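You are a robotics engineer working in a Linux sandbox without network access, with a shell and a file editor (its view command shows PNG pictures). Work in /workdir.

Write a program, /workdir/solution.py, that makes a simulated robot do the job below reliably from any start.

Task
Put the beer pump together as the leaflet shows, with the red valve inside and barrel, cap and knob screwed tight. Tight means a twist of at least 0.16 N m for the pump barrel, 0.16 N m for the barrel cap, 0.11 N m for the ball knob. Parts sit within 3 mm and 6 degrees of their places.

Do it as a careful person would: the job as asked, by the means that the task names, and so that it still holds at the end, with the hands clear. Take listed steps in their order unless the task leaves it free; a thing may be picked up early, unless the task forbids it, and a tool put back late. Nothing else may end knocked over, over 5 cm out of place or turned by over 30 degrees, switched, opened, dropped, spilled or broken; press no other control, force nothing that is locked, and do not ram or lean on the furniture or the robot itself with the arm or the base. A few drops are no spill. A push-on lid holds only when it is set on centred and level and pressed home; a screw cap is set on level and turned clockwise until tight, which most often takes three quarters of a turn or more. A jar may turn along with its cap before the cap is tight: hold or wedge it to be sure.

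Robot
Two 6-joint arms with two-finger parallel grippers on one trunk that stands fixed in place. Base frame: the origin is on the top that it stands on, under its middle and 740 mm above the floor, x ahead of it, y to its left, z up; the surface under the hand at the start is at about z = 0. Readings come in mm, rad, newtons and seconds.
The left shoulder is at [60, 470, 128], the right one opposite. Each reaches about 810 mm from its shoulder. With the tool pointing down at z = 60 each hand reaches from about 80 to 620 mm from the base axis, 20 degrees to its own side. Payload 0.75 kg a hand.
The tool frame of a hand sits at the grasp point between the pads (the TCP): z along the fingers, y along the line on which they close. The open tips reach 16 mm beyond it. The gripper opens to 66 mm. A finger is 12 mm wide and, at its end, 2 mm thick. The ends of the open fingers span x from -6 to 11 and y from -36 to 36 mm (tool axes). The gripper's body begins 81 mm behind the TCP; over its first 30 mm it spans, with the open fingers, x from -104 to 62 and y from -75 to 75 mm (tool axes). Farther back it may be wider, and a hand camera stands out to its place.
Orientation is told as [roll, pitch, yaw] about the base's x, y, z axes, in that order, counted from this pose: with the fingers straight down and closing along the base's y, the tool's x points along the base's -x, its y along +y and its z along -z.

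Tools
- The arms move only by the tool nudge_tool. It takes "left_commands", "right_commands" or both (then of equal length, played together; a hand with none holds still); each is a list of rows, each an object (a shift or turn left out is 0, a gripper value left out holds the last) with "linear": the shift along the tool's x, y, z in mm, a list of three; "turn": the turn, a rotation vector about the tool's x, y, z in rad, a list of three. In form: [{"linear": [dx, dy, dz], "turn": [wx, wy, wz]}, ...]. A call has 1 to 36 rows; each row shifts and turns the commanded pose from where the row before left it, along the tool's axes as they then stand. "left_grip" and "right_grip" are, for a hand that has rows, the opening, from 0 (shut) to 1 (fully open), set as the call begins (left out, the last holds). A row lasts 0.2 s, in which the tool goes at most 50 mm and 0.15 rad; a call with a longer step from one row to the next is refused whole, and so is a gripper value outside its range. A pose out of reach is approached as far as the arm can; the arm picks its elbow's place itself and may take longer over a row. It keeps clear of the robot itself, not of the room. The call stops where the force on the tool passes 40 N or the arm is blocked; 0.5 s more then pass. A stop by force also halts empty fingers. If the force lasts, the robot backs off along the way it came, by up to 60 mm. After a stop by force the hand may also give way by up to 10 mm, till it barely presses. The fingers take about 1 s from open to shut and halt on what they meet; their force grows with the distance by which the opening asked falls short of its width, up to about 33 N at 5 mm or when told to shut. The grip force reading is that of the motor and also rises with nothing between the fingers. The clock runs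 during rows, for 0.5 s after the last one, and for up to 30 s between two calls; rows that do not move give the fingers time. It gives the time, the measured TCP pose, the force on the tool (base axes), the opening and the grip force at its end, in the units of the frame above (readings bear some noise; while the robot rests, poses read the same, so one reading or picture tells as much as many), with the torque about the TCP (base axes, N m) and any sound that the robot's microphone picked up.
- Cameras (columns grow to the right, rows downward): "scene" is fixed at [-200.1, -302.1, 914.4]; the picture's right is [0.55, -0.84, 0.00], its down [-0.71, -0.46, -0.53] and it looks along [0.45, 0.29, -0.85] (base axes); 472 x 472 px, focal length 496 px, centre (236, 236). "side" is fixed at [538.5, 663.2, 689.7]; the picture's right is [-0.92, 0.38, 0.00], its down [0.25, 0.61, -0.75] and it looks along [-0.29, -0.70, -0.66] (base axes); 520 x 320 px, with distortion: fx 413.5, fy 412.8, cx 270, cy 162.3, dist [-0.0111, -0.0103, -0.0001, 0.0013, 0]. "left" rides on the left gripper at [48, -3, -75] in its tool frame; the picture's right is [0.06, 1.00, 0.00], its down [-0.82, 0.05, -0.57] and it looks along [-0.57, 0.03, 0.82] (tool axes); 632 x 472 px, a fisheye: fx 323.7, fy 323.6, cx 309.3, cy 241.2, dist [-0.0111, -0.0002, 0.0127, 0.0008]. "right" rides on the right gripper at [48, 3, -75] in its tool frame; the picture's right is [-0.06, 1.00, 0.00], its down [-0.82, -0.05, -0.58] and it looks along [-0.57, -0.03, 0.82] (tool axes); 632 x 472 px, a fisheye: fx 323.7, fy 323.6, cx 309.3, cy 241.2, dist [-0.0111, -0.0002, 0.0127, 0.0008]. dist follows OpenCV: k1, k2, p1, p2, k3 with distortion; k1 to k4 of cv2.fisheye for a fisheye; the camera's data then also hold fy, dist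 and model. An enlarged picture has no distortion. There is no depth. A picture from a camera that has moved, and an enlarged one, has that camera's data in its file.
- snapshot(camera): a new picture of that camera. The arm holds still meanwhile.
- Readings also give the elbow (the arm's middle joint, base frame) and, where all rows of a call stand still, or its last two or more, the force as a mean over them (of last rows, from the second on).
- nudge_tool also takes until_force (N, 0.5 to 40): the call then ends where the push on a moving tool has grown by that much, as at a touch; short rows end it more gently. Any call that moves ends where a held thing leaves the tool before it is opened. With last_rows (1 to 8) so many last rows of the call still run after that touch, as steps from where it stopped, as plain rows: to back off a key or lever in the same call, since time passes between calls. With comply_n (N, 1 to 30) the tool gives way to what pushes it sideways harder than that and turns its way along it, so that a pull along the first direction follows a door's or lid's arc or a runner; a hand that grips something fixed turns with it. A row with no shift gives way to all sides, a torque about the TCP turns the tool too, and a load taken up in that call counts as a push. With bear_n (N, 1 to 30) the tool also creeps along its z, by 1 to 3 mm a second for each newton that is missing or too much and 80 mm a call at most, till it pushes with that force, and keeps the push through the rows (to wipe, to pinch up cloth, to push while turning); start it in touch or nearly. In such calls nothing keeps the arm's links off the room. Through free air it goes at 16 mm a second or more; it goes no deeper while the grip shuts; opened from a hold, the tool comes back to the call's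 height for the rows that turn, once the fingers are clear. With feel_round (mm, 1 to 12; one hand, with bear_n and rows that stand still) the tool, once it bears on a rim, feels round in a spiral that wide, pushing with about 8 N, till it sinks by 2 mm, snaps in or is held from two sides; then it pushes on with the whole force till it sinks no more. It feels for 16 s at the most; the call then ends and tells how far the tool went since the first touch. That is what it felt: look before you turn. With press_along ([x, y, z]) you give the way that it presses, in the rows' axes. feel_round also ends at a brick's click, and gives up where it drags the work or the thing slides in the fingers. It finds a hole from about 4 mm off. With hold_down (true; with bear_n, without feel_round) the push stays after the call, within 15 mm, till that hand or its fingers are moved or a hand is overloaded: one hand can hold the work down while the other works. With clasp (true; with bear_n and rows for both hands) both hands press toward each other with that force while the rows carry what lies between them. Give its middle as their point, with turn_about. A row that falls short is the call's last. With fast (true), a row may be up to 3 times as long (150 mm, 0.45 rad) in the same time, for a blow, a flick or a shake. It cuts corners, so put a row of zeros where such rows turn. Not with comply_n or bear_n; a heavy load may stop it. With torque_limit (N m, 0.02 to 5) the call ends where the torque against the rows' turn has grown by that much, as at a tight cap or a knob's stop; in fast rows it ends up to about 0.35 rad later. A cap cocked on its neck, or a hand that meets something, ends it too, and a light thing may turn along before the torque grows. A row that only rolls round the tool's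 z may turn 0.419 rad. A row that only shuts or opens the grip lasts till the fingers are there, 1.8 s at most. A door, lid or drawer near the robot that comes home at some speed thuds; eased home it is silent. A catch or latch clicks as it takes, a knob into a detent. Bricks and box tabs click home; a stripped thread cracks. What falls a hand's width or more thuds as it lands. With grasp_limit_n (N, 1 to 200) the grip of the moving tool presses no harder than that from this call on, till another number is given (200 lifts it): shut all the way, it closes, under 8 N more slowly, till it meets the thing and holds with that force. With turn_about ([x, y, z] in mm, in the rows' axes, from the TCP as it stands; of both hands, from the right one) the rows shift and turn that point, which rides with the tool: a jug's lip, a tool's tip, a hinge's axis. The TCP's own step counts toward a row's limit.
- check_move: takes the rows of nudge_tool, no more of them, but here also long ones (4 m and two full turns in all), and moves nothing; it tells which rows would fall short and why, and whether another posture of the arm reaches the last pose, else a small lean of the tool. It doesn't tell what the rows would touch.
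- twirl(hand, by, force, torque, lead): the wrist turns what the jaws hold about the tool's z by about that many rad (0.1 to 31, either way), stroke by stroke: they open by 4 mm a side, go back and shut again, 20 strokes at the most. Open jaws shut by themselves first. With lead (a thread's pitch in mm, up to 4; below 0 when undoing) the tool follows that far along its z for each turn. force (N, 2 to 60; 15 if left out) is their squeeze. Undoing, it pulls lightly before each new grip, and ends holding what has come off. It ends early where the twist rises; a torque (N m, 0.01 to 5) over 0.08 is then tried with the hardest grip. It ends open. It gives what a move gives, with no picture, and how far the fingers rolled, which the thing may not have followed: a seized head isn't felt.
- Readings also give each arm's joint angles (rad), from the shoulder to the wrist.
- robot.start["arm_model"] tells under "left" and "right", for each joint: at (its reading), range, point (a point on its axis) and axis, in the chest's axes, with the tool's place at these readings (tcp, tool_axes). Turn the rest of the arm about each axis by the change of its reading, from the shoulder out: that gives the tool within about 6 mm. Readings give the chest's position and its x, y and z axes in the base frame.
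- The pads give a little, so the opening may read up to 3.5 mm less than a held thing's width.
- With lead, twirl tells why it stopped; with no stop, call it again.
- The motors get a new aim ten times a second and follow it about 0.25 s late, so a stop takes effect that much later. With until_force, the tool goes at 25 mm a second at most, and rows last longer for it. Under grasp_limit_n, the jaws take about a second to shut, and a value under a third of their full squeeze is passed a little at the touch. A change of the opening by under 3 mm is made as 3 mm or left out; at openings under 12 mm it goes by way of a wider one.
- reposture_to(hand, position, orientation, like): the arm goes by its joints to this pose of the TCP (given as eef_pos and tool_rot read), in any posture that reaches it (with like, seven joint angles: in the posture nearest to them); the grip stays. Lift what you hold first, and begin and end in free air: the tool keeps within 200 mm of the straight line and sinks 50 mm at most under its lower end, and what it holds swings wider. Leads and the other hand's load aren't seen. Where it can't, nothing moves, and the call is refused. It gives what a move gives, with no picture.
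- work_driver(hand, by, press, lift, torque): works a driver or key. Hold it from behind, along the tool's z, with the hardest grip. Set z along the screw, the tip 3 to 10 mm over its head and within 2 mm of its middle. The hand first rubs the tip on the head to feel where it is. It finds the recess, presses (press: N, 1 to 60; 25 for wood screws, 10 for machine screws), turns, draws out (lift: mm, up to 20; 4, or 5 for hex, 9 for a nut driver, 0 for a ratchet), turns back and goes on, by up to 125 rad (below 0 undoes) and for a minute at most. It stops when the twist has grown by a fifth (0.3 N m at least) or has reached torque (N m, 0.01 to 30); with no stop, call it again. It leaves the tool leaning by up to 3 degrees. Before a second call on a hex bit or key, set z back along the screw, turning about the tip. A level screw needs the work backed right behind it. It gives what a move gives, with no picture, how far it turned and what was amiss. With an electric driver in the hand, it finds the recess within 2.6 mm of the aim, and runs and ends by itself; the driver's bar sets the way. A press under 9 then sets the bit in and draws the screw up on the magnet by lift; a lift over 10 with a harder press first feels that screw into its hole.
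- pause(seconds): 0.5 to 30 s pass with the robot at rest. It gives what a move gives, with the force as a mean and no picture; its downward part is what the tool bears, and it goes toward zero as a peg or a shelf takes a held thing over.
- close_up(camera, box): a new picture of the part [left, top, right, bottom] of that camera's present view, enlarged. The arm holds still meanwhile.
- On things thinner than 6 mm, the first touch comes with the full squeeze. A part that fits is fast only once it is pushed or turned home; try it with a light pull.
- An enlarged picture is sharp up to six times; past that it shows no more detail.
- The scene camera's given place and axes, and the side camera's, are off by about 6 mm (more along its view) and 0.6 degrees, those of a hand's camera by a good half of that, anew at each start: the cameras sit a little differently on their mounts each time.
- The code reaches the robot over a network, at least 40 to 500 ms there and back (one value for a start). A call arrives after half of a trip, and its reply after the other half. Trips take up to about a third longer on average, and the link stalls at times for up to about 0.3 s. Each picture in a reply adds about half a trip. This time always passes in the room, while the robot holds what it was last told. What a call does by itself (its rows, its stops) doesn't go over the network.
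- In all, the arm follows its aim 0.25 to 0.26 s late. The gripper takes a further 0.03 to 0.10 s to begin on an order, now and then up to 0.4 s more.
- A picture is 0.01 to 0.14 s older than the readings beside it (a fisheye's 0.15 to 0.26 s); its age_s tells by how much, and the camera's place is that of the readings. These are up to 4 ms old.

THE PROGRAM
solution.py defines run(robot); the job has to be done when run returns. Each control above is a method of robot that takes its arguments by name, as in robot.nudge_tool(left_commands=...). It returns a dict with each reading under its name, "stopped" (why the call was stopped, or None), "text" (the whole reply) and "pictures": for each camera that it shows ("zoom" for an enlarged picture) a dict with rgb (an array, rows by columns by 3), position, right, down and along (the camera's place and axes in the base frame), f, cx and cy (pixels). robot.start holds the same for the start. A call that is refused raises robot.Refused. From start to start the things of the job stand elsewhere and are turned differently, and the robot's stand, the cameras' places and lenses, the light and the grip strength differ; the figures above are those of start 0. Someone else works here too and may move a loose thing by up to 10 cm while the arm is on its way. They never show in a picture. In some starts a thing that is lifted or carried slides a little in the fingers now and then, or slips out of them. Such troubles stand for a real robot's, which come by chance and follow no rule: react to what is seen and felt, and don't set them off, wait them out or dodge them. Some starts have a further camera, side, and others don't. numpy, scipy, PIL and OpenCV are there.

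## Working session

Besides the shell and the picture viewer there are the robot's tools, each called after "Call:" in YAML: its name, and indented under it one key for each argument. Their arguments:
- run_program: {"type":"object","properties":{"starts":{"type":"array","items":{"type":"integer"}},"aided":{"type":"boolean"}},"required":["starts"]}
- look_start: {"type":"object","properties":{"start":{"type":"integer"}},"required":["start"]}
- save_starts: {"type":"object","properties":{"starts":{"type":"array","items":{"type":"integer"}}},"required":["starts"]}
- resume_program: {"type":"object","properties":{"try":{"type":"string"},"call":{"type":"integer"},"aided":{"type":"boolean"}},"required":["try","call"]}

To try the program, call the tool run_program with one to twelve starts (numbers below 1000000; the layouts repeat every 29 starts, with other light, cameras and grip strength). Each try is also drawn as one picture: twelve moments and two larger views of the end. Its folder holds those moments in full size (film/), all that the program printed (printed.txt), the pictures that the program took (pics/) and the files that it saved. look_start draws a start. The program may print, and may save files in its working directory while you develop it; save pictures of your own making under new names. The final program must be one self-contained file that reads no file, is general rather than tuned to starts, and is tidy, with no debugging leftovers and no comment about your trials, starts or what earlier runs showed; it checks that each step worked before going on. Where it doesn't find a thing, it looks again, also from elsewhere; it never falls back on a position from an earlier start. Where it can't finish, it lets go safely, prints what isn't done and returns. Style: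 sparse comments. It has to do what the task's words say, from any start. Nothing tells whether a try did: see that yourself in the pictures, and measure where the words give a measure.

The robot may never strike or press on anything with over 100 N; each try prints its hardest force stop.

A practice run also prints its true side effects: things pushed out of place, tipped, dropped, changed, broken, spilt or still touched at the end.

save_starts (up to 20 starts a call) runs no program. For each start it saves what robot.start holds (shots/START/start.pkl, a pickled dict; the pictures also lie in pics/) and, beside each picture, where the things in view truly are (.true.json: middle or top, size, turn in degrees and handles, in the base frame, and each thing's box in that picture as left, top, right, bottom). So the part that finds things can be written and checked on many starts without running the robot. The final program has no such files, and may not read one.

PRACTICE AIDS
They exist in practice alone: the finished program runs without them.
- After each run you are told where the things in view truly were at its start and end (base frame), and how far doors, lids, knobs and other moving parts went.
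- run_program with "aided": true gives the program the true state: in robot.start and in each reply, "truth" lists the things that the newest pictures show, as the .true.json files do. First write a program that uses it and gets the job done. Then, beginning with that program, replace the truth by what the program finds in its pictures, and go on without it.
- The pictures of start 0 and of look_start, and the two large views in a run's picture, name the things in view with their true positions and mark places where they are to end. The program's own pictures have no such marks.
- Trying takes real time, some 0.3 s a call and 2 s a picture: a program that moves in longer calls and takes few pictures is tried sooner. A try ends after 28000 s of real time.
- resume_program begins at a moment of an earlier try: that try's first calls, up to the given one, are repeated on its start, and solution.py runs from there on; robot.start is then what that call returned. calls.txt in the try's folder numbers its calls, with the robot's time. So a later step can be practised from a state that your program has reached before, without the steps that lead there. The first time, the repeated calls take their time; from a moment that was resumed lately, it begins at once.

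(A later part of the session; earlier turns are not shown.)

```bash
cd /workdir && cat src/c_shapes.py src/d_arm.py
```

```text
# ---------------------------------------------------------------- the things, z along the pump's axis

def body_shape():
    s = Shape(3.0)
    s.turned(PLAIN, [(29, 12), (21.5, 21), (21.5, 63), (24, 63), (24, 72)], rings=[], sides=False).crease((24, 71.8))
    s.turned(PLAIN, [(15, 72), (15, 83), (14.2, 84)], bore=7, rings=[], sides=False).crease((14.2, 84), (7.3, 83.6))
    s.turned(BLACK, [(34, 0), (34, 9), (29, 12)])
    for k in (1, -1):
        s.bar(BLACK, (0, k * 44, 34), (7.9, 24, 10), 5.1)
    for a, b in (((-20, 0, 54), (-55, 0, 54)), ((-55, 0, 54), (-63, 0, 46)), ((-63, 0, 46), (-63, 0, 33))):
        s.rod(PLAIN, a, b, 5, 5, edges=False)
    return s.rod(BLACK, (-47.1, 0, 60), (-50.6, 0, 77), 3.1, 5.2).ball(BLACK, (-50.6, 0, 77), 5.2)


def valve_shape():
    s = Shape(1.2).turned(RED, [(5.9, 0), (6.7, 0.8), (6.7, 13)], rings=[0, 1])
    return s.turned(RED, [(10.5, 13), (10.5, 22), (9.6, 23)]).crease((3.5, 23))


def barrel_shape():
    s = Shape().turned(PLAIN, [(22.1, 0.7), (22.1, 18.6)], bore=15.5)
    s.turned(PLAIN, [(18.5, 18.6), (18.5, 43.5)], rings=[]).turned(GREEN, [(18.9, 43.5), (18.9, 95.3)])
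    s.turned(PLAIN, [(18.5, 95.3), (18.5, 118), (18.2, 118), (18.2, 129.6)], bore=16.6, rings=[3])
    return s.turned(SHADE, [(16.7, 96), (16.7, 129.4)], bore=15.9, rings=[1], sides=False)


def plunger_shape():
    s = Shape(2.0).turned(WHITE, [(13.5, 0), (15.4, 2), (15.4, 5.3)]).turned(BLACK, [(15.4, 5.3), (15.4, 8.1)], rings=[])
    s.turned(WHITE, [(15.4, 8.1), (15.4, 12.9)])
    return s.turned(PLAIN, [(4, 12.9), (4, 175), (3, 176)], rings=[1]).crease((3, 176))


def cap_shape():
    s = Shape(2.0).turned(BLACK, [(24.1, 0), (24.1, 12.5), (23.8, 16.6), (22.7, 18)], rings=[0, 2, 3])
    return s.turned(BLACK, [(8.5, 18), (8.5, 22.8)], rings=[1]).crease((8.5, 22.8), (4.5, 22.8))


def knob_shape():
    return Shape(1.6).turned(BLACK, [(11.4, 0), (11.8, 16)], rings=[0]).ball(BLACK, (0, 0, 27.2), 17.7)


def block_shape():
    s = Shape(4.0).bar(PLAIN, (0, 0, 9), (75, 28, 9), 0.5)
    for x, r in ((-37, 7), (45, 13)):
        s = s.joined(Shape().turned(SHADE, [(r, 10), (r, 18.1)], rings=[1], sides=False), vec(x, 0, 0))
    return s


# A patch of colour by which a thing is first noticed: where on it, and its least and greatest area.
Mark = namedtuple("Mark", "stuff place least most")
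# Where a part goes: the height of its lower end; from there, the rises at which it enters and at which it first
# rests; how high it is hidden; its thread's pitch, the twist that ends the screwing, and the push meanwhile.
Seat = namedtuple("Seat", "height entry start hidden pitch twist push", defaults=(0, 0, 0))


class Part:
    """A thing on the table, covered by balls. Its frame's origin is at its lower end.

    rests: the ways it can lie, as (tilt of its axis, height of its origin).
    holds: where to grip it, as (height on its axis, width, how far beyond the TCP); the first is for fitting it.
    """

    def __init__(self, name, shape, length, balls, mark, rests, holds=(), seat=None):
        self.name, self.shape, self.length, self.balls = name, shape, length, np.array(balls, float)
        self.mark, self.rests, self.holds, self.seat = mark, rests, holds, seat
        self.radius = float((np.hypot(*self.balls[:, :2].T) + self.balls[:, 3]).max())
        self.pose = self.last_seen = None

    def placed(self, pose=None):
        return np.c_[(pose or self.pose)(self.balls[:, :3]), self.balls[:, 3]]

    def middle(self, pose=None):
        return (pose or self.pose).at(self.length / 2)

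    def resting(self, rest, spot, yaw):
        """Its pose when it lies in that way with its middle over the spot."""
        R = about(2, yaw) @ about(1, rest[0])
        return Pose(np.r_[spot[:2] - R[:2, 2] * self.length / 2, rest[1]], R)

    def rest_of(self, pose):
        return min(self.rests, key=lambda rest: abs(rest[0] - angle(pose.z, UP)))

    def laid(self, pose):
        """The nearest pose in which it rests on the table."""
        return self.resting(self.rest_of(pose), self.middle(pose), bearing(pose.z if lying(pose) else pose.R[:, 0]))

    def lose(self, where=None):
        self.last_seen = where if where is not None or self.pose is None else self.middle()
        self.pose = None

    def take_on(self, part):
        d = part.seat.height * UP
        self.shape = self.shape.joined(part.shape, d)
        self.balls = np.r_[self.balls, part.placed(Pose(d))]
        self.length = max(self.length, part.seat.height + part.length)


def lying(pose):
    return abs(pose.z[2]) < 0.8


def column(low, high, radius, count):
    return [(0, 0, z, radius) for z in np.linspace(low, high, count)]


def make_parts():
    wings = [(0, s * y, 34, 13) for y in (31, 45, 58) for s in (1, -1)]
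    tap = [(-36, 0, 54, 9), (-58, 0, 48, 13), (-63, 0, 36, 8), (-50, 0, 73, 11), (27, 0, 52, 8)]
    rim = [(*(13 * heading(a)[:2]), 10, 14) for a in ALL_ROUND[::3]]
    return [
        Part("pump body", body_shape(), 84, [(0, 0, 4, 36), (0, 0, 36, 26), (0, 0, 64, 27)] + wings + tap,
             Mark(BLACK, (0, 0, 28), 1200, 12000), [(0, 0)], [(67, 48, 3)]),
        Part("drying block", block_shape(), 18, [(x, y, 5, 18) for x in np.linspace(-62, 62, 8) for y in (-15, 15)],
             Mark(SHADE, (-37, 0, 18), 40, 400), [(0, 0)]),
        Part("check valve", valve_shape(), 23, [(0, 0, 6, 9), (0, 0, 16, 12.5)],
             Mark(RED, (0, 0, 14), 150, 900), [(0, 0), (1.28, 6.4), (np.pi / 2, 10.5), (np.pi, 23)],
             [(18, 21, 11), (17, 21, 9)], Seat(71.2, 13, 0, 13)),
        Part("pump barrel", barrel_shape(), 130, [(0, 0, 12, 25)] + column(34, 117, 22, 6),
             Mark(GREEN, (0, 0, 69), 300, 3200), [(0, 0), (1.6, 22.6), (np.pi, 130)],
             [(108, 37, 0), (75, 38, 2), (55, 38, 2)], Seat(72, 23, 6.5, 0, 2.2, 0.2, 7)),
        Part("pump plunger", plunger_shape(), 176, [(0, 0, 7, 17)] + column(24, 172, 7, 15),
             Mark(WHITE, (0, 0, 10), 120, 1500), [(0, 0), (1.64, 16.2)],
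             [(131, 8, 2), (100, 8, 10), (60, 8, 8)], Seat(94, 108, 0, 112)),
        Part("barrel cap", cap_shape(), 23, [(0, 0, 12, 13)] + rim,
             Mark(BLACK, (0, 0, 12), 600, 3200), [(0, 0), (np.pi / 2, 24), (np.pi, 23)],
             [(9, 48, 8), (9, 48, 4)], Seat(190, 80, 6, 0, 2.0, 0.2, 7)),
        Part("ball knob", knob_shape(), 45, [(0, 0, 27.2, 18), (0, 0, 8, 14)],
             Mark(BLACK, (0, 0, 25), 500, 2200), [(0, 0), (1.36, 11.6)],
             [(27.2, 35, 2), (27.2, 35, 5)], Seat(259, 11, 8, 0, 1.25, 0.125, 12))]

# ---------------------------------------------------------------- the arms

MOUNT = {"left": Pose([48, -3, -74.5], rot([-0.4905, -0.4612, 1.4597])),
         "right": Pose([48, 3, -74.5], rot([-0.4687, -0.4979, 1.5745]))}
# What may differ between the readings and the true arm: joint zeros, give under weight, camera mount, foot.
ERROR_SPREAD = vec(0.025, 0.02, 0.02, 0.06, 0.045, 0.045, 0.001, 0.0015, 0.01, 0.01,
                   2.5, 2.5, 2.5, 0.005, 0.005, 0.005, 2.5, 2.5, 1.5, 0.002, 0.002)
FRICTION = vec(4.9, 8.5, 7.0, 2.0, 3.0, 5.0) * 1e-3
SAG = vec(0, 2.3, 2.4, 0, 0, 0) * 1e-3
OPENING = 66.0


def true_joints(hand, errors, q):
    return q + errors[:6] + np.r_[0, errors[6:10], 0] * gravity(hand, q)


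def foot(hand, errors):
    R = rot(np.r_[errors[19:21], 0])
    return Pose(shoulder(hand) - R @ shoulder(hand) + errors[16:19], R)


def true_cameras(hand, errors, q):
    p, R = chain(hand, true_joints(hand, errors, q))[:2]
    F, M = foot(hand, errors), nudged(MOUNT[hand], errors[10:16])
    return F(p + R @ M.p), F.R @ R @ M.R


def hand_balls(width):
    """Balls (x, y, z, radius in the tool frame) that cover a hand; the first ten are the fingers."""
    finger = [(2, 3, 9, 6), (2, 6, -4, 9), (2, 10, -21, 13), (0, 16, -44, 19), (0, 15, -68, 20)]
    return np.array([(x, s * (width / 2 + y), z, r) for x, y, z, r in finger for s in (1, -1)]
                    + [(x, y, -100, 22) for x in (-18, 18) for y in (-56, -19, 19, 56)]
                    + [(48, 0, -80, 17), (-48, 0, -115, 26), (-82, 0, -108, 31), (0, 0, -150, 42), (0, 0, -200, 48)])


def finger_corners(width, s):
    y = width / 2
    return np.array([(x, s * (y + dy), z) for x, dy, z in FINGER])


FINGER = [(-4, -1.5, 18), (8.5, -1.5, 18), (-4, 4, 18), (8.5, 4, 18), (-13, -1.5, -8), (13, -1.5, -8),
          (-17, -1.5, -82), (19, -1.5, -82), (-17, 42, -46), (19, 42, -46), (-17, 42, -82), (19, 42, -82)]


class Arm:
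    def __init__(self, job, hand):
        self.job, self.hand = job, hand
        self.errors = np.zeros(len(ERROR_SPREAD))
        self.slack = np.zeros(6)
        self.held = None
        self.update(job.start)
        self.resync()

    def update(self, reply):
        h = self.hand
        R = Rotation.from_euler("xyz", reply[h + "_tool_rot"]).as_matrix() @ DOWNWARD
        self.read = Pose(reply[h + "_eef_pos"], R)
        self.q = self.joints_of(self.read, np.delete(reply[h + "_joint angles"], 2))
        self.width = float(reply[h + "_grip_width"])
        self.force = vec(*reply.get(h + "_mean force", reply[h + "_ft_force"]))

    def joints_of(self, read, near):
        q = inverse(self.hand, read.p, read.R, near[4] < 0)
        return q if np.abs(q - near).max() < 0.15 else np.array(near, float)

    def resync(self):
        self.aim_q = self.q - SAG * gravity(self.hand, self.q)
        self.aim = forward(self.hand, self.aim_q)
        self.slack[:] = 0

    def pose_at(self, q):
        return foot(self.hand, self.errors) @ forward(self.hand, true_joints(self.hand, self.errors, q))

    @property
    def pose(self):
        return self.pose_at(self.q)

    @property
    def mount(self):
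        return nudged(MOUNT[self.hand], self.errors[10:16])

    def postures(self, poses):
        """The joint readings at which the tool truly has each of these poses."""
        back = foot(self.hand, self.errors).inv()
        t = inverse(self.hand, back([pose.p for pose in poses]), back.R @ np.array([pose.R for pose in poses]))
        q = 2 * t - true_joints(self.hand, self.errors, t)
        return q + t - true_joints(self.hand, self.errors, q)

    def solve(self, pose, margin=0.05):
        q = self.postures([pose])[0]
        return q if leeway(q) > margin else None

    def balls(self, Q, width=None, load=True, slim=0.0):
        """Balls that cover the arm and its load, at each of these postures; slim thins the fingertips."""
        p, R, elbow, wrist, _ = chain(self.hand, true_joints(self.hand, self.errors, np.atleast_2d(Q)))
        B = hand_balls(self.width if width is None else width)
        B[:4, 3] -= slim
        if self.held and load:
            B = np.r_[B, self.held.part.placed(self.held.pose)]
        links = [wrist + t * (elbow - wrist) for t in (0.15, 0.3, 0.47, 0.64, 0.82, 1)]
        links += [elbow + t * (shoulder(self.hand) - elbow) for t in (0.2, 0.4, 0.6)]
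        X = np.concatenate([p[:, None] + B[:, :3] @ R.transpose(0, 2, 1), np.stack(links, 1)], 1)
        return foot(self.hand, self.errors)(X), np.r_[B[:, 3], 50, 44, 32, 32, 34, 44, 38, 34, 34]

    def room(self, Q, skip=(), **how):
        """How far the arm stays from everything at each posture (mm)."""
        return self.job.clearance(self, *self.balls(Q, **how), skip)

    # ---- moving

    def command(self, poses, grip=None, **options):
        rows, at = [], self.aim
        for pose in poses:
            d = at.inv() @ pose
            rows.append({"linear": d.p.tolist(), "turn": rotvec(d.R).tolist()})
            at = pose
        options[self.hand + "_commands"] = rows
        if grip is not None:
            options[self.hand + "_grip"] = float(np.clip(grip / OPENING, 0, 1))
        reply = self.job.call("nudge_tool", **options)
        self.aim = at
        self.aim_q = self.joints_of(at, self.q)
        if reply["stopped"] or norm(at.p - self.read.p) > 60:
            self.resync()
        return reply

    def aims(self, path, step, ease):
        """Rows for a path of postures, each led by as much as friction and weight hold the joints back."""
        path = np.array([self.q] + list(path))
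        P, R = chain(self.hand, path)[:2]
        cost = np.maximum(np.linalg.norm(np.diff(P, axis=0), axis=1) / step, np.abs(np.diff(path, axis=0)).max(1) / 0.22)
        turn = np.linalg.norm(Rotation.from_matrix(R[1:] @ R[:-1].transpose(0, 2, 1)).as_rotvec(), axis=1)
        length = np.r_[0, np.cumsum(np.maximum(cost, turn / min(0.115, step / 200)) + 1e-9)]
        pace = np.ones(int(np.ceil(length[-1] + (1.0 if ease and length[-1] > 0.6 else 0))))
        if ease and len(pace) > 1:
            pace[[0, -1]] = 0.5
        marks = np.cumsum(pace) / pace.sum() * length[-1]
        Q = np.stack([np.interp(marks, length, path[:, j]) for j in range(6)], 1)
        out, joint, lead = [], self.q.copy(), np.zeros(6)
        for q in Q:
            moving = np.abs(q - joint) > 0.0007
            lead = np.where(moving, np.sign(q - joint), lead)
            joint = np.where(moving, q, joint)
            out.append(q + FRICTION * lead - SAG * gravity(self.hand, q) + self.slack)
        poses, at = [], self.aim
        for q in out:
            d = offset(forward(self.hand, q), at)
            n = int(max(norm(d[:3]) / 48, norm(d[3:]) / 0.147)) + 1
            poses += [nudged(at, d * (k + 1) / n) for k in range(n)]
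            at = poses[-1]
        return poses, lead

    def follow(self, path, step=36.0, grip=None, ease=True, learn=True, **options):
        poses, lead = self.aims(path, step, ease)
        for k in range(0, len(poses), 36):
            reply = self.command(poses[k:k + 36], grip, **options)
            if reply["stopped"]:
                return reply
        miss = path[-1] - self.q
        if learn and np.abs(miss).max() > 0.06:
            self.resync()
        elif learn:
            self.slack += 0.55 * miss * np.abs(lead)
            if np.abs(self.slack).max() > 0.03:
                self.aim_q = self.aim_q - self.slack
                self.aim = forward(self.hand, self.aim_q)
                self.slack[:] = 0
        return reply

    def straight(self, a, b):
        d = offset(b, a)
        n = int(max(norm(d[:3]) / 8, norm(d[3:]) / 0.04)) + 1
        path = self.postures([nudged(a, d * (k + 1) / n) for k in range(n)])
        return list(path) if leeway(path).min() > 0.005 else None

    def line(self, pose, step=25.0, **options):
        path = self.straight(self.pose, pose)
        if path is None:
            raise Trouble("the %s arm can't reach" % self.hand)
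        return self.follow(path, step, **options)

    def settle(self, pose, tolerance=0.7, point=(0, 0, 0), tries=6):
        """Corrects until that point of the tool is in its place; height counts for less."""
        for k in range(tries + 1):
            self.job.rest()
            miss = (pose(point) - self.pose(point)) * (1, 1, 0.4)
            if norm(miss) < tolerance * (1 + 0.1 * k) and norm(offset(pose, self.pose)[3:]) < 0.02:
                return True
            if k < tries:
                self.line(pose, ease=False)
        return False

    def route(self, goal, skip=(), want=22.0):
        """A clear way through joint space, or None."""
        ends = self.room([self.q, goal], skip)

        def leg(a, b):
            return a + np.linspace(0, 1, int(np.abs(b - a).max() / 0.025) + 2)[:, None] * (b - a)

        def clear(a, b):
            Q = leg(a, b)
            need = np.minimum(want, np.minimum(ends[0] - 1.5 + 35 * np.abs(Q - self.q).max(1),
                                               ends[1] - 1.5 + 35 * np.abs(Q - goal).max(1)))
            return bool(np.all(self.room(Q, skip) >= need))

        def raised(q, by):
            pose = self.pose_at(q)
            return self.solve(pose.moved(UP * by + 0.25 * by * (shoulder(self.hand) - pose.p) * (1, 1, 0) / 500))

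        ways = [[self.q, goal]]
        for a, b in ((0, 60), (60, 0), (60, 60), (0, 140), (140, 0), (140, 140), (220, 0), (0, 220), (220, 220)):
            ways.append([self.q] + [raised(q, h) for q, h in ((self.q, a), (goal, b)) if h] + [goal])
        way = next((w for w in ways if all(q is not None for q in w) and all(map(clear, w, w[1:]))), None)
        way = way or self.search(goal, clear)
        return way and list(np.concatenate([leg(a, b)[1:] for a, b in zip(way, way[1:])]))

    def search(self, goal, clear):
        rng = self.job.rng
        low = np.maximum(np.minimum(self.q, goal) - vec(0.7, 0.9, 0.9, 0.6, 0.7, 1.0), Q_LOW + 0.1)
        high = np.minimum(np.maximum(self.q, goal) + vec(0.7, 0.4, 0.5, 0.6, 0.7, 1.0), Q_HIGH - 0.1)
        trees = [[[self.q]], [[goal]]]
        for k in range(900):
            grow, other = trees[k % 2], trees[1 - k % 2]
            to = rng.uniform(low, high)
            branch = min(grow, key=lambda w: norm(w[-1] - to))
            to = branch[-1] + (to - branch[-1]) * min(1, rng.uniform(0.1, 0.7) / norm(to - branch[-1]))
            if leeway(to) < 0.05 or not clear(branch[-1], to):
                continue
            grow.append(branch + [to])
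            near = min(other, key=lambda w: norm(w[-1] - to))
            if clear(to, near[-1]):
                way = grow[-1] + near[::-1] if k % 2 == 0 else near + grow[-1][::-1]
                short = [way.pop(0)]
                while way:
                    j = max(i for i in range(len(way)) if i == 0 or clear(short[-1], way[i]))
                    short.append(way[j])
                    way = way[j + 1:]
                return short
        return None

    def go(self, pose, skip=(), step=36.0, grip=None):
        goal = pose if isinstance(pose, np.ndarray) else self.solve(pose)
        if goal is None:
            raise Trouble("the %s arm can't reach" % self.hand)
        for _ in range(3):
            path = self.route(goal, skip) or self.route(goal, skip, 10.0)
            if not path:
                raise Trouble("the %s arm has no clear way" % self.hand)
            reply = self.follow(path, step, grip)
            self.check_hold()
            if not reply["stopped"] and np.abs(goal - self.q).max() < 0.05:
                return
        raise Trouble("the %s arm doesn't get there" % self.hand)

    def check_hold(self):
        if self.held and self.width < 0.55 * self.held.width - 1:
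            part, self.held = self.held.part, None
            part.pose = None
            raise Trouble("the %s slipped out of the fingers" % part.name)

    def grip(self, width, **options):
        opening = width > self.width
        self.command([self.aim], width, **options)
        if opening:
            self.job.rest()
            self.resync()

    # ---- looking

    def prepared(self, pic):
        view = View(pic)
        view.q = self.q = self.joints_of(view.told @ MOUNT[self.hand].inv(), self.q)
        view.arm = self
        view.at = self.pose_at(view.q) @ self.mount
        tool = view.at @ self.mount.inv()
        for s in (1, -1):
            cover(view, tool(finger_corners(self.width, s)))
        return view

    def snapshot(self):
        self.job.rest()
        return self.prepared(self.job.call("snapshot", camera=self.hand)["pictures"][self.hand])

    def lens_view(self, pose=None):
        """The plain picture's geometry with the tool at a pose, for planning a look."""
        return View(self.job.start["pictures"][self.hand], (pose or self.pose) @ self.mount)

    def close_up(self, points, spare):
        self.job.rest()
        lens = self.lens_view()
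        px = lens.project((np.atleast_2d(points)[:, None] + spare * np.r_[np.eye(3), -np.eye(3)]).reshape(-1, 3))
        size = vec(lens.w, lens.h)
        half = np.maximum((px.max(0) - px.min(0)) / 2, 35)
        middle = np.clip((px.max(0) + px.min(0)) / 2, 35, size - 35)
        box = np.r_[np.maximum(middle - half, 0), np.minimum(middle + half, size)]
        return self.prepared(self.job.call("close_up", camera=self.hand, box=[int(x) for x in box])["pictures"]["zoom"])


def cover(view, corners):
    """Marks as hidden what a convex thing with these corners covers."""
    i, j = np.triu_indices(len(corners), 1)
    t = np.linspace(0, 1, 9)[:, None, None]
    X = (corners[i] * t + corners[j] * (1 - t)).reshape(-1, 3)
    X = X[(X - view.at.p) @ view.at.z > 4]
    if len(X) > 2:
        hull = cv2.convexHull(np.clip(view.project(X), -2e4, 2e4).astype(np.int32))
        cv2.fillConvexPoly(view.hidden, hull, 1)


class Calibration:
    """Works out both arms' errors from their cameras' sights of the pump body standing on the table."""

    def __init__(self, arms):
        self.arms = list(arms)
        self.stands, self.sights = [], []

    def new_stand(self, pose):
        self.stands.append(vec(pose.p[0], pose.p[1], bearing(pose.R[:, 0])))

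    @property
    def body(self):
        x, y, yaw = self.stands[-1]
        return Pose([x, y, 0], about(2, yaw))

    def add(self, view, found):
        spread = np.linalg.inv(4 * found.info + 1e-9 * np.eye(6)) + np.diag(np.repeat([0.2, 0.001], 3) ** 2)
        weight = np.linalg.cholesky(np.linalg.inv(spread)).T
        self.sights.append((view.arm, view.q, len(self.stands) - 1, view.at.inv() @ found.pose, weight))
        return self.solve()

    def solve(self):
        n = len(ERROR_SPREAD)
        before = np.array(self.stands)

        def misses(x):
            stands = before + x[2 * n:].reshape(-1, 3) * (10, 10, 0.1)
            out = np.zeros((len(self.sights), 6))
            for k, arm in enumerate(self.arms):
                own = [i for i, s in enumerate(self.sights) if s[0] is arm]
                if own:
                    _, q, stand, seen, weight = zip(*(self.sights[i] for i in own))
                    p, R = true_cameras(arm.hand, x[k * n:k * n + n] * ERROR_SPREAD, np.array(q))
                    at = stands[list(stand)]
                    shift = p + np.einsum("nij,nj->ni", R, [s.p for s in seen]) - at * (1, 1, 0)
                    turn = rotvec(R @ np.array([s.R for s in seen]) @ about(2, -at[:, 2]))
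                    out[own] = np.einsum("nij,nj->ni", np.array(weight), np.c_[shift, turn])
            return out

        def residuals(x):
            m = misses(x)
            m = m / (1 + (m * m).sum(1, keepdims=True) / 60) ** 0.3
            # The tool's place is read nearly right in the middle of the work space.
            level = [(foot(a.hand, e) @ forward(a.hand, true_joints(a.hand, e, q))).p - forward(a.hand, q).p
                     for a, e, q in zip(self.arms, x[:2 * n].reshape(2, n) * ERROR_SPREAD, [MIDDLE] * 2)]
            return np.r_[m.ravel(), x[:2 * n], 0.1 * x[2 * n:], np.ravel(level) / 7]

        start = np.r_[np.concatenate([a.errors / ERROR_SPREAD for a in self.arms]), np.zeros(before.size)]
        x = least_squares(residuals, start, method="lm", max_nfev=15 * len(start)).x
        for k, arm in enumerate(self.arms):
            arm.errors = x[k * n:k * n + n] * ERROR_SPREAD
        self.stands = list(before + x[2 * n:].reshape(-1, 3) * (10, 10, 0.1))
        return np.linalg.norm(misses(x), axis=1)


MIDDLE = vec(1.0, 0.3, 1.4, 0.0, 1.45, 0.9)
```

```bash
cd /workdir && cat src/e_world.py src/g_handling.py
```

```text
# ---------------------------------------------------------------- the table and what is on it

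def segment_distance(X, a, b):
    t = np.clip((X - a) @ (b - a) / ((b - a) @ (b - a)), 0, 1)
    return np.linalg.norm(X - a - t[..., None] * (b - a), axis=-1)


class World:
    def __init__(self, robot):
        self.robot, self.start = robot, robot.start
        self.resting = True
        self.rng = np.random.default_rng(1)
        self.arms = [Arm(self, hand) for hand in SIDE]
        self.calibration = Calibration(self.arms)
        self.parts = make_parts()
        self.body, self.valve, self.barrel, self.plunger, self.cap, self.knob = self.parts
        self.leaflet = None
        self.clutter = self.reserved = np.zeros((0, 4))
        self.ceiling = 0.0
        boom = vec(*robot.start["pictures"]["scene"]["position"])
        self.posts = [(vec(0, 0, 0), vec(0, 0, 45), 47), (vec(0, 0, 60), boom * (0.5, 0.5, 0.7), 30)]

    def call(self, name, **arguments):
        try:
            reply = getattr(self.robot, name)(**arguments)
        except self.robot.Refused as refusal:
            raise Trouble("refused: %s" % refusal)
        if "clock" in reply:
            for arm in self.arms:
                arm.update(reply)
            self.resting = name == "pause"
        return reply

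    def rest(self):
        """Lets the arms come to a standstill, so that readings and pictures agree."""
        if not self.resting:
            self.call("pause", seconds=0.7)

    def other(self, arm):
        return self.arms[arm is self.arms[0]]

    def obstacles(self, skip=()):
        held = [arm.held.part for arm in self.arms if arm.held]
        return np.concatenate([self.clutter] + [part.placed() for part in self.parts
                                                if part.pose and part not in skip and part not in held])

    def leaflet_distance(self, X):
        if self.leaflet is None:
            return np.full(X.shape[:-1], 1e3)
        x, y, z = np.moveaxis(self.leaflet.inv()(X), -1, 0)
        beyond = np.stack([0.94 * (np.abs(x) - 98) + 0.34 * z, np.abs(y) - 211, z - 266], -1)
        return np.linalg.norm(np.maximum(beyond, 0), axis=-1) + np.minimum(beyond.max(-1), 0)

    def clearance(self, arm, X, radii, skip):
        d = np.minimum(self.leaflet_distance(X) - 6, X[..., 2] - self.ceiling)
        other = self.other(arm)
        for a, b, r in self.posts + [(shoulder(a.hand) * (1, 1, 0), shoulder(a.hand), 62) for a in self.arms]:
            d[:, :-3] = np.minimum(d[:, :-3], segment_distance(X[:, :-3], a, b) - r)
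        B = np.r_[self.obstacles(skip), self.reserved]
        if other not in skip:
            Y, r = other.balls(other.q)
            B = np.r_[B, np.c_[Y[0], r + 4]]
        low, high = X.min((0, 1)) - 130, X.max((0, 1)) + 130
        B = B[np.all((B[:, :3] > low) & (B[:, :3] < high), 1)]
        if len(B):
            flat = X.reshape(-1, 3)
            gaps = np.sqrt(np.maximum((flat ** 2).sum(1)[:, None] - 2 * flat @ B[:, :3].T + (B[:, :3] ** 2).sum(1), 0))
            d = np.minimum(d, (gaps - B[:, 3]).min(1).reshape(d.shape))
        return (d - radii).min(1)

    def lookouts(self, arm, target, near, far, count=500, lean=0.9, want=25.0):
        """Random clear postures from which the arm's camera has the target in free sight."""
        rng, poses, mount = self.rng, [], arm.mount
        for _ in range(count):
            R = tool_axes(rng.uniform(-np.pi, np.pi), rng.uniform(-0.45, lean)) @ about(0, rng.normal(0, 0.2))
            sight = R @ mount.R @ unit(vec(rng.uniform(-0.25, 0.25), rng.uniform(-0.42, -0.22), 1))
            poses.append(Pose(target - sight * rng.uniform(near, far) - R @ mount.p, R))
        Q = arm.postures(poses)
        Q = Q[leeway(Q) > 0.12]
        return Q[arm.room(Q) > want] if len(Q) else Q

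# ---------------------------------------------------------------- picking up and setting down

class Grip:
    """A part's pose in the tool frame. With no slant the fingers come down along its axis."""

    def __init__(self, part, hold, slant=0.0, frame=Pose()):
        self.part, self.slant = part, slant
        self.height, self.width, depth = hold
        R = about(1, slant) @ DOWNWARD
        self.pose = Pose(vec(0, 0, depth) - self.height * R[:, 2], R) @ frame.inv()
        self.opening = min(self.width + 22, OPENING)
        balls = part.placed(self.pose)
        between = np.abs(balls[:, 0]) < balls[:, 3] + 14
        self.back = float(np.clip((balls[between, 3] - balls[between, 2]).max() + 28, 45, 85))
        palm = hand_balls(self.width)[10:]
        gaps = np.linalg.norm(balls[:, None, :3] - palm[:, :3], axis=2) - balls[:, 3:] - palm[:, 3]
        self.possible = gaps.min() > 4

    def backed(self, tool, share=1.0):
        return tool.moved(-share * self.back * tool.z)


def spun(pose, turns):
    return [Pose(pose.p, pose.R @ about(2, a)) for a in turns]


def levelled(pose):
    """The same place and axis, spun so that y is level."""
    return Pose(pose.p, about(2, bearing(pose.z)) @ about(1, angle(pose.z, UP)))


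ALL_ROUND = np.arange(24) * np.pi / 12


class Handling(World):
    def faces(self, part, pose):
        """The poses that are all the same to a grip on the part."""
        if part is self.body:
            return spun(pose, (0, np.pi))
        if abs(pose.z[2]) > 0.9:
            return spun(pose, ALL_ROUND)
        return spun(levelled(pose), [a + b for a in (0, np.pi) for b in (0, 0.15, -0.15)])

    def takes(self, arm, grip, faces, skip=(), lift=25.0):
        """The best (score, tool pose, part pose) for this grip on any of the faces; None if all are blocked."""
        tools = [face @ grip.pose.inv() for face in faces]
        keep = [i for i, tool in enumerate(tools) if tool.z[2] < 0.05]
        if not keep or not grip.possible:
            return None
        Q = np.stack([arm.postures([f(tools[i]) for i in keep]) for f in (
            lambda t: t, lambda t: grip.backed(t, 0.5), grip.backed, lambda t: t.moved(lift * UP))], 1)
        free = leeway(Q).min(1)
        ok = (free > 0.05) & (np.nan_to_num(np.abs(Q - Q[:, :1]).max((1, 2))) < 0.8)
        if not ok.any():
            return None
        keep, Q, free = np.array(keep)[ok], Q[ok], free[ok]
        room = arm.room(Q.reshape(-1, 6), (grip.part, self.other(arm)) + tuple(skip), width=grip.opening, load=False, slim=5.5)
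        room = room.reshape(-1, 4)
        score = (np.minimum(room[:, 0], 14) + np.minimum(room[:, 1:].min(1), 25)) / 39 + 2 * np.minimum(free, 0.3)
        score -= [abs(tools[i].R[2, 1]) for i in keep] + 0.02 * np.abs(Q[:, 0] - arm.q).max(1)
        score[room.min(1) < 5] = -9
        k = np.argmax(score)
        return (score[k], tools[keep[k]], faces[keep[k]]) if score[k] > -9 else None

    def park(self, arm):
        if norm((arm.pose.p - shoulder(arm.hand))[:2]) > 260 or arm.pose.p[2] < 240:
            arm.go(Pose([170, 330 * SIDE[arm.hand], 290], tool_axes(-0.6 * SIDE[arm.hand])))

    def pick(self, arm, grip):
        part = grip.part
        for _ in range(3):
            take = self.takes(arm, grip, self.faces(part, part.pose))
            if not take:
                raise Trouble("no grip on the %s is free" % part.name)
            arm.go(grip.backed(take[1]), grip=grip.opening)
            before = part.pose
            self.inspect(arm, part)
            if norm(part.middle() - part.middle(before)) < 7 and angle(part.pose.z, before.z) < 0.15:
                break
        else:
            raise Trouble("the %s doesn't stay put" % part.name)
        face = part.pose if part is self.body else Pose(part.pose.p, swing(take[2].z, part.pose.z) @ take[2].R)
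        if face.R[:, 0] @ take[2].R[:, 0] < 0:
            face = spun(face, [np.pi])[0]
        tool = face @ grip.pose.inv()
        arm.line(grip.backed(tool, 0.6))
        arm.line(tool.moved(-3 * tool.z + UP), 12)
        arm.settle(tool, 0.8)
        held_from = arm.pose
        arm.grip(0)
        self.rest()
        print("pick", part.name, "width %.1f" % arm.width, "off", tool.inv()(held_from.p), tool.inv()(arm.pose.p))
        if abs(arm.width + 1.5 - grip.width) > 4:
            self.let_go(arm, grip)
            raise Trouble("the fingers missed the %s" % part.name)
        grip.pose = centred(arm.pose.inv() @ (part.pose if part is self.body else face), grip.height)
        arm.held = grip
        arm.line(arm.pose.moved(25 * UP), 10)
        arm.check_hold()

    def let_go(self, arm, grip):
        arm.held = None
        arm.grip(grip.opening)
        arm.line(grip.backed(arm.pose), 14)

    def place(self, arm, faces):
        grip = arm.held
        take = self.takes(arm, grip, faces)
        if not take:
            raise Trouble("no room to set the %s down" % grip.part.name)
        arm.go(take[1].moved(25 * UP))
        self.inspect_held(arm)
        face = take[2]
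        tool = matched(take[1], grip.pose, face)
        arm.line(tool.moved(4 * UP), 10)
        arm.settle(tool.moved(3 * UP), 1.5)
        arm.line(tool.moved(-0.8 * UP), 3)
        self.rest()
        print("place", grip.part.name, (arm.pose @ grip.pose).p - face.p, arm.force)
        grip.part.pose = self.laid(grip.part, arm.pose @ grip.pose)
        self.let_go(arm, grip)

    def free_spots(self, part):
        x, y = np.meshgrid(np.arange(120, 481, 30.0), np.arange(-330, 331, 30.0))
        X = np.c_[x.ravel(), y.ravel(), np.full(x.size, 15.0)]
        B = self.obstacles((part,))
        free = (np.linalg.norm(X[:, None, :2] - B[:, :2], axis=2) - B[:, 3]).min(1)
        free = np.minimum.reduce([free, self.leaflet_distance(X) - 30, np.linalg.norm(X, axis=1) - 80])
        return X, free

    def shift(self, part, rest, merit):
        """Sets the part down afresh in that rest, where merit(pose) is good."""
        now, options = part.rest_of(part.pose)[0], []
        for arm in self.arms:
            for hold in part.holds:
                for slant in np.arange(-23, 24) * 0.12:
                    if max(abs(abs(slant) - now), abs(abs(slant) - rest[0])) < 1.35:
                        grip = Grip(part, hold, slant)
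                        take = self.takes(arm, grip, self.faces(part, part.pose))
                        if take:
                            options.append((take[0] - 0.3 * (1 + take[1].z[2]) - 0.004 * abs(hold[0] - 0.55 * part.length), arm, grip))
        options = sorted(options, key=lambda o: -o[0])[:30]
        X, free = self.free_spots(part)
        reach = 30 + (part.length / 2 if 1 < rest[0] < 2 else part.balls[:, 3].max())
        worth = np.minimum(free - reach, 30) / 60 - np.linalg.norm(X - part.middle(), axis=1) / 1000
        spots = [(worth[i] + merit(part.resting(rest, X[i], 0)), X[i]) for i in np.nonzero(free > reach)[0]]
        best = (-5, None)
        for n, (value, spot) in enumerate(sorted(spots, key=lambda s: -s[0])[:40]):
            if value < -3 or (n >= 6 and best[1]):
                break
            faces = [face for yaw in ALL_ROUND for face in spun(part.resting(rest, spot, yaw), (0, np.pi)[:1 + (1 < rest[0] < 2)])]
            for score, arm, grip in options:
                take = self.takes(arm, grip, faces)
                total = take and value + score + take[0] - 0.3 * (1 + take[1].z[2])
                if take and total > best[0]:
                    best = (total, (arm, grip, faces))
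        if not best[1]:
            raise Trouble("no way to move the %s" % part.name)
        arm, grip, faces = best[1]
        print("shift", part.name, arm.hand, "slant %.2f" % grip.slant, grip.height, faces[0].p, "%.2f" % best[0])
        self.park(self.other(arm))
        self.pick(arm, grip)
        self.place(arm, faces)

    def laid(self, part, pose):
        """The nearest pose in which the part rests on the table."""
        if part is self.body:
            return Pose(pose.p * (1, 1, 0), about(2, bearing(pose.R[:, 0])))
        return part.resting(part.rest_of(pose), part.middle(pose), bearing(pose.z))

    def inspect(self, arm, part, spare=12):
        view = arm.close_up(np.r_[part.pose.at(0)[None], part.pose.at(part.length)[None]], part.balls[:, 3].max() + spare + 45 * (part is self.body))
        lying = abs(part.pose.z[2]) < 0.9 or part is self.body
        F = fit([view], part.shape, part.pose, [5, 5, 0.5, 0.01, 0.01, 0.15 if lying else 0.01], shift=8)
        print("inspect", part.name, "%.2f" % F.share, offset(F.pose, part.pose)[:3])
        rec(view, "inspect " + part.name, pose=(F.pose.p, F.pose.R))
        if F.share < 0.4:
            raise Trouble("the %s isn't where it was" % part.name)
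        part.pose = self.laid(part, F.pose)

    def inspect_held(self, arm):
        """Measures how the load sits in the fingers now."""
        grip = arm.held
        part, pose = grip.part, arm.pose @ grip.pose
        ends = [pose.at(0) - 8 * UP, pose.at(min(part.length, grip.height + 25))]
        view = arm.close_up(ends, part.balls[:, 3].max() + 4)
        tool, view.at = arm.pose, arm.mount
        down = -tool.R[2] * (1, 0, 1)
        loose = [3, 0.5, 3, 0.02, 0.08, 0.02]
        tries = [fit([view], part.shape, grip.pose.moved(d * down), loose, shift=3) for d in (0, 4, 8, 13)]
        F = max(tries, key=lambda F: F.share)
        print("held", part.name, ["%.2f" % F.share for F in tries], F.pose.p - grip.pose.p, F.pose.z - grip.pose.z, "width %.1f" % arm.width)
        rec(view, "held " + part.name, pose=(F.pose.p, F.pose.R), prior=(grip.pose.p, grip.pose.R))
        if F.share > 0.45 and norm(F.pose.p - grip.pose.p) > 1.5:
            grip.pose = F.pose


def centred(pose, height):
    """A held part's pose once the closing pads have centred it and squared it up."""
    R = swing(pose.z, pose.z * (1, 0, 1)) @ pose.R
    return Pose(pose.at(height) * (1, 0, 1) - height * R[:, 2], R)


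def matched(tool, held, goal):
    """The tool pose nearest to `tool` that gives what it holds the goal's place and axis."""
    R = swing(tool.R @ held.z, goal.z) @ tool.R
    return Pose(goal.p - R @ held.p, R)
```

```bash
cd /workdir && cat dev.py show.py exp/aid.py exp/w.py
```

```text
import pickle,glob,os,sys
np_=__import__('numpy'); np_.set_printoptions(precision=2,suppress=True,linewidth=200)
for f in sorted(glob.glob('/workdir/src/*.py')): exec(compile(open(f).read(),f,'exec'))
def load(run,tag=None):
    out=[pickle.load(open(f,'rb')) for f in sorted(glob.glob(f'/workdir/runs/{run}/rec*.pkl'))]
    return [d for d in out if tag is None or d['tag']==tag]
def draw(view,shape,pose,im=None,gamma=1):
    if im is None: im=(255*(view.rgb[...,::-1]/255.)**gamma).astype(np.uint8).copy()
    s=Sight(view,shape,pose)
    for p,k,ok in zip(s.px,s.known,view.shows(s.px)):
        if ok: cv2.circle(im,tuple(int(x) for x in np.round(p*16)),18,(0,255,255) if k else (255,80,0),-1,cv2.LINE_AA,4)
    return im
def sheet(ims,cols,out='/workdir/v/a.png',scale=1):
    h=max(i.shape[0] for i in ims); w=max(i.shape[1] for i in ims)
    S=np.zeros((-(-len(ims)//cols)*h,cols*w,3),np.uint8)
    for k,i in enumerate(ims): S[(k//cols)*h:(k//cols)*h+i.shape[0],(k%cols)*w:(k%cols)*w+i.shape[1]]=i
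    if scale!=1: S=cv2.resize(S,None,fx=scale,fy=scale,interpolation=cv2.INTER_AREA)
    cv2.imwrite(out,S)
def label(im,t,y=22):
    cv2.putText(im,str(t),(5,y),0,0.7,(0,0,0),4);cv2.putText(im,str(t),(5,y),0,0.7,(255,255,255),2); return im
def readpose(d,h=None):
    h=h or d['cam']; r=d['read']
    return Pose(r[h+'_eef_pos'],Rotation.from_euler('xyz',r[h+'_tool_rot']).as_matrix()@DOWNWARD)
def bundle(make,P,free,views,poses,loose,rounds=(3,2,1.5,1,1,.7),shift=20,minshare=0.15,eps=0.02):
    P=dict(P); poses=list(poses); pri=list(poses)
    for it,reach in enumerate(rounds):
        S=make(P); H=np.eye(len(free))/1.5**2; g=np.zeros(len(free)); sh=[]
        Ss=[make({**P,k:P[k]+eps}) for k in free]
        counts=[int(np.clip(norm(b - a) / 2.5, 2, 24)) for a, b, _, _ in S.rods]
        for j,v in enumerate(views):
            F=fit([v],S,poses[j],loose,reach=reach+1,shift=shift if it<2 else 0,prior=pri[j]); poses[j]=pose=F.pose; sh.append(F.share)
            if F.share<minshare: continue
            s=Sight(v,S,pose); r=max(reach*s.per_mm,2); off,w=s.search(r)
            eye=pose.inv()(v.at.p)
            Jp=np.stack([((v.project(nudged(pose,e*np.eye(6)[k])(s.X))-s.px)*s.n).sum(1)/e for k,e in enumerate((.05,.05,.05,5e-4,5e-4,5e-4))],1)
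            Js=np.stack([((v.project(pose(T.outline(eye,counts)[0][s.index]))-s.px)*s.n).sum(1)/eps for T in Ss],1)
            Js=np.where(np.abs(Js)>10*s.per_mm,0,Js)
            k=w/(1+(off/(0.4*r))**2)/s.per_mm**2*4
            A=Jp.T@(Jp*k[:,None])+np.diag(1/np.array(loose)**2); B=Jp.T@(Js*k[:,None]); Ai=np.linalg.inv(A)
            H+=Js.T@(Js*k[:,None])-B.T@Ai@B; g+=Js.T@(k*off)-B.T@Ai@(Jp.T@(k*off))
        d=np.linalg.solve(H,g); sd=np.sqrt(np.diag(np.linalg.inv(H)))
        for k,x in zip(free,d): P[k]=round(P[k]+float(np.clip(x,-2,2)),3)
        print(it,'share',np.round(np.percentile(sh,[10,50,90]),2),{k:round(P[k],2) for k in free},flush=True)
    print('sd',{k:round(float(x),2) for k,x in zip(free,sd)})
    return P,poses
class FakeArm:
    def __init__(s,hand): s.hand=hand; s.errors=np.zeros(len(ERROR_SPREAD))
def mkview(d,arm=None):
    v=View(d['pic'],Pose(*d['at'])); v.hidden=d['hidden']; v.q=d['q']; v.arm=arm; return v
def recal(v,arm):
    p,R=true_cameras(arm.hand,arm.errors,v.q); v.at=Pose(p,R); return v
exec(open('/workdir/dev.py').read())
run=sys.argv[1]; pat=sys.argv[2] if len(sys.argv)>2 else ''; scale=float(sys.argv[3]) if len(sys.argv)>3 else .6
P={p.name:p for p in make_parts()}; ims=[]
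for i,d in enumerate(load(run)):
    if not any(x in d['tag'] or x==str(i) for x in pat.split(',')): continue
    v=mkview(d); im=(255*(v.rgb[...,::-1]/255.)**.7).astype(np.uint8).copy()
    for n,p in P.items():
        if n in d['tag'] and 'pose' in d: draw(v,p.shape,Pose(*d['pose']),im)
    c,_=cv2.findContours(v.hidden,cv2.RETR_LIST,cv2.CHAIN_APPROX_NONE); cv2.drawContours(im,c,-1,(255,0,255),1)
    ims.append(label(im,'%d %s'%(i,d['tag'])))
sheet(ims,min(4,len(ims)),scale=scale)

import pickle, time
def truth_of(reply, T=None):
    T = {} if T is None else T
    for t in reply.get("truth") or []:
        T[t["name"]] = t
    return T
def aid_world(w, T):
    for p in w.parts:
        t = T.get({"pump body": "beer pump body"}.get(p.name, p.name))
        if not t: continue
        c = vec(*t["centre"]); yaw = np.radians(t["yaw"]); tilt = np.radians(t["tilt"])
        if p.name == "pump body":
            R = about(2, yaw + np.pi / 2)
            p.pose = Pose(c * (1, 1, 0) + R @ vec(17, 0, 0), R)
        else:
            R = about(2, yaw) @ about(1, tilt)
            p.pose = Pose(c - R[:, 2] * p.length / 2, R)
    t = T.get("leaflet")
    if t: w.leaflet = Pose(vec(*t["centre"]) * (1, 1, 0), about(2, np.radians(t["yaw"] + 90)))
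    t = T.get("drying block")
    if t:
        B = Pose(vec(*t["centre"]) * (1, 1, 0), about(2, np.radians(t["yaw"])))
        w.clutter = np.array([(*B([x, y, 4]), 19) for x in np.linspace(-62, 62, 7) for y in (-15, 15)])
NREC = [0]
def rec(view, tag, **k):
    d = dict(tag=tag, hand=view.arm.hand, q=view.q, width=view.arm.width, errors=view.arm.errors.copy(), **k)
    d["pic"] = dict(rgb=view.rgb, f=view.f, fy=view.scale[1], cx=view.centre[0] + .5, cy=view.centre[1] + .5, model=view.model, dist=view.dist,
                    position=view.told.p, right=view.told.R[:, 0], down=view.told.R[:, 1], along=view.told.R[:, 2])
    d["at"] = (view.at.p, view.at.R); d["hidden"] = view.hidden
    pickle.dump(d, open("rec%03d.pkl" % NREC[0], "wb")); NREC[0] += 1
def tour(Q, start, n):
    pick = [int(np.argmin(np.abs(Q - start).max(1)))]
    W = vec(3, 2, 2, 1.5, 1.5, 0.6)
    while len(pick) < min(n, len(Q)):
        pick.append(int(np.argmax(np.min([np.linalg.norm((Q - Q[i]) * W, axis=1) for i in pick], 0))))
    out = [pick.pop(0)]
    while pick:
        out.append(min(pick, key=lambda i: np.abs(Q[i] - Q[out[-1]]).max())); pick.remove(out[-1])
    return Q[out]
def pp(p): return None if p is None else (p.p, p.R)
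def up(p): return None if p is None else Pose(*p)
class Dev:
    ncalls = 0
    def call(self, name, **k):
        self.ncalls += 1
        r = super().call(name, **k); self.last = r
        h = [a for a in self.arms if a.hand + "_commands" in k or k.get("hand") == a.hand or k.get("camera") == a.hand]
        self.active = h or getattr(self, "active", [])
        with open("trace.txt", "a") as f:
            o = {x: (len(y) if x.endswith("commands") else (round(y, 3) if isinstance(y, float) else y)) for x, y in k.items()}
            t = "%d %s %s t=%s" % (self.ncalls, name, " ".join("%s=%s" % (x.replace("_commands", ""), y) for x, y in o.items()), r.get("clock"))
            if "clock" in r:
                for a in self.active:
                    t += " | %s p %s z %s F %s T %s w %.1f" % (a.hand[0], np.round(a.pose.p, 1), np.round(a.pose.z[:2] * 57.3, 1), np.round(a.force, 1), vec(*r[a.hand + "_wrist_torque"]), a.width)
                if r["stopped"]: t += " STOP " + str(r["stopped"])
            f.write(t + "\n")
        with open("texts.txt", "a") as f: f.write("#%d %s\n%s\n" % (self.ncalls, name, r["text"]))
        return r
    def save(self, tag):
        self.rest(); self.call("pause", seconds=0.5)
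        S = dict(n=self.ncalls, start={k: v for k, v in self.start.items()}, parts=[pp(p.pose) for p in self.parts], leaflet=pp(self.leaflet), clutter=self.clutter,
                 stands=self.calibration.stands, sights=[(s[0].hand, s[1], s[2], pp(s[3]), s[4]) for s in self.calibration.sights],
                 arms=[dict(errors=a.errors, slack=a.slack, aim=pp(a.aim), aim_q=a.aim_q,
                            held=a.held and (self.parts.index(a.held.part), a.held.height, a.held.width, a.held.slant, pp(a.held.pose))) for a in self.arms],
                 extra=getattr(self, "extra", {}))
        pickle.dump(S, open("ck_%s.pkl" % tag, "wb")); print("== checkpoint", tag, "call", self.ncalls)
    @classmethod
    def load(cls, robot, f):
        S = pickle.load(open(f, "rb")); now = robot.start
        class R:
            start = S["start"]; Refused = robot.Refused
            def __getattr__(s, n): return getattr(robot, n)
        w = cls(R()); w.ncalls = S["n"]; w.extra = S["extra"]
        for p, x in zip(w.parts, S["parts"]): p.pose = up(x)
        w.leaflet, w.clutter = up(S["leaflet"]), S["clutter"]
        A = {a.hand: a for a in w.arms}
        w.calibration.stands = S["stands"]; w.calibration.sights = [(A[s[0]], s[1], s[2], up(s[3]), s[4]) for s in S["sights"]]
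        for a, d in zip(w.arms, S["arms"]):
            a.update(now); a.errors, a.slack, a.aim, a.aim_q = d["errors"], d["slack"], up(d["aim"]), d["aim_q"]
            if d["held"]:
                i, h, wd, sl, ps = d["held"]; a.held = Grip(w.parts[i], (h, wd, 0), sl); a.held.pose = up(ps)
        return w
def calibrate(w, n=8):
    body = w.body; w.calibration.new_stand(body.pose)
    for a in w.arms: w.park(a)
    for a in w.arms:
        w.ceiling = 60
        Q = w.lookouts(a, body.pose.at(50), 170, 330, 1500, want=40)
        for k, q in enumerate(tour(Q, a.q, n)):
            a.go(q)
            v = a.close_up(body.pose.at(42), 85 + (25 if k < 3 else 0))
            F = fit([v], body.shape, body.pose, [20, 20, 20, .1, .1, .1], reach=5 if k < 4 else 3, shift=35 if k < 4 else 10)
            m = w.calibration.add(v, F) if F.share > .5 else 0
            body.pose = w.calibration.body
        print(a.hand, "calibrated", m, body.pose.p)
        w.park(a)
    w.ceiling = 0
np.set_printoptions(precision=2, suppress=True, linewidth=200)
class W(Dev, Handling):
    def inspect(self, arm, part, spare=12):
        try: return super().inspect(arm, part, spare)
        except Trouble:
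            t = truth_of(self.call("snapshot", camera=arm.hand)).get(part.name) or truth_of(self.call("snapshot", camera="scene"))[part.name]
            print("aided refind", t["centre"], t["tilt"])
            part.pose = part.pose.moved((vec(*t["centre"]) - part.middle()) * (1, 1, 0))
    def pick(self, arm, grip):
        for k in range(3):
            try: return super().pick(arm, grip)
            except Trouble as e: print("TROUBLE", e)
        raise Trouble("pick")
    def merit(self, arm, part):
        g = Grip(part, part.holds[0])
        return lambda pose: (self.takes(arm, g, self.faces(part, pose)) or [-9])[0]
    def wing_grips(self):
        return [Grip(self.body, (0, 16, 0), s, Pose([0, k * 54, 35], about(2, np.pi / 2))) for k in (1, -1) for s in np.arange(-1.3, 1.31, 0.1) if k * s * 0 == 0 and abs(s) > 0.7]
    def side(self, R, target, tag, spare=40, pose=None):
        v = R.close_up(target, spare); rec(v, tag, **({"pose": pp(pose)} if pose else {})); return v
    def brief(self, r):
        return " / ".join(l for l in r["text"].split("\n") if not l.startswith(("left_", "right_", "chest", "truth")))[:400]
    def roll(self, arm, by, lead=0.0, rate=0.3, **opt):
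        n = int(np.ceil(abs(by) / rate))
        P = [(arm.aim @ Pose([0, 0, 0], about(2, by * (k + 1) / n))).moved(-UP * lead * by / 2 / np.pi * (k + 1) / n) for k in range(n)]
        return arm.command(P, **opt)
    def sweep(self, arm, grip, poses):
        tools = [f @ grip.pose.inv() for p in poses for f in spun(p, ALL_ROUND[::2] + 0.1)]
        Q = arm.postures(tools); X, r = arm.balls(Q[~np.isnan(Q).any(1)], width=grip.opening)
        return np.c_[X.reshape(-1, 3), np.tile(r, len(X))]
    def steady(self, R, grips, faces, reserved, skip=()):
        self.reserved = reserved
        opts = [(self.takes(R, g, faces, skip, 0), g) for g in grips]
        self.reserved = reserved[:0]
        opts = [(t[0], g.slant, t[1], g, t[2]) for t, g in opts if t]
        print([(round(float(o[0]), 2), round(float(o[1]), 1)) for o in opts])
        return max(opts, key=lambda o: o[0])[2:]
    def lower(self, arm, tool, most, push=4.0, step=1.5):
        """tool: the nominal pose on the axis; goes down till the force rises"""
        self.rest(); f0 = None
        z = (arm.pose.p - tool.p)[2]
        while z > -most:
            z -= 4.5
            r = arm.line(tool.moved(z * UP), step, learn=False, ease=False); self.rest()
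            print("  lower", z.round(1), arm.pose.p - tool.p, arm.force)
            if arm.force[2] > push: return True
        return False
    def over(self, arm, seat, rises, skip=(), roll=None):
        """The tool pose that puts the held part on the seat and can also be had at these rises."""
        tools = [face @ arm.held.pose.inv() for face in spun(seat, ALL_ROUND)]
        Q = np.stack([arm.postures([t.moved(h * UP) for t in tools]) for h in rises], 1)
        free = leeway(Q).min(1)
        ok = np.nonzero(free > 0.03)[0]
        if not len(ok):
            raise Trouble("the %s arm can't reach over the pump" % arm.hand)
        room = arm.room(Q[ok].reshape(-1, 6), skip, load=False).reshape(len(ok), -1).min(1)
        score = np.minimum(room, 25) / 25 + np.minimum(free[ok], 0.2) - 0.1 * np.abs(Q[ok, 0, 5] - (arm.q[5] if roll is None else roll))
        print("over", free.max(), room.max())
        return tools[ok[np.argmax(score)]]
```

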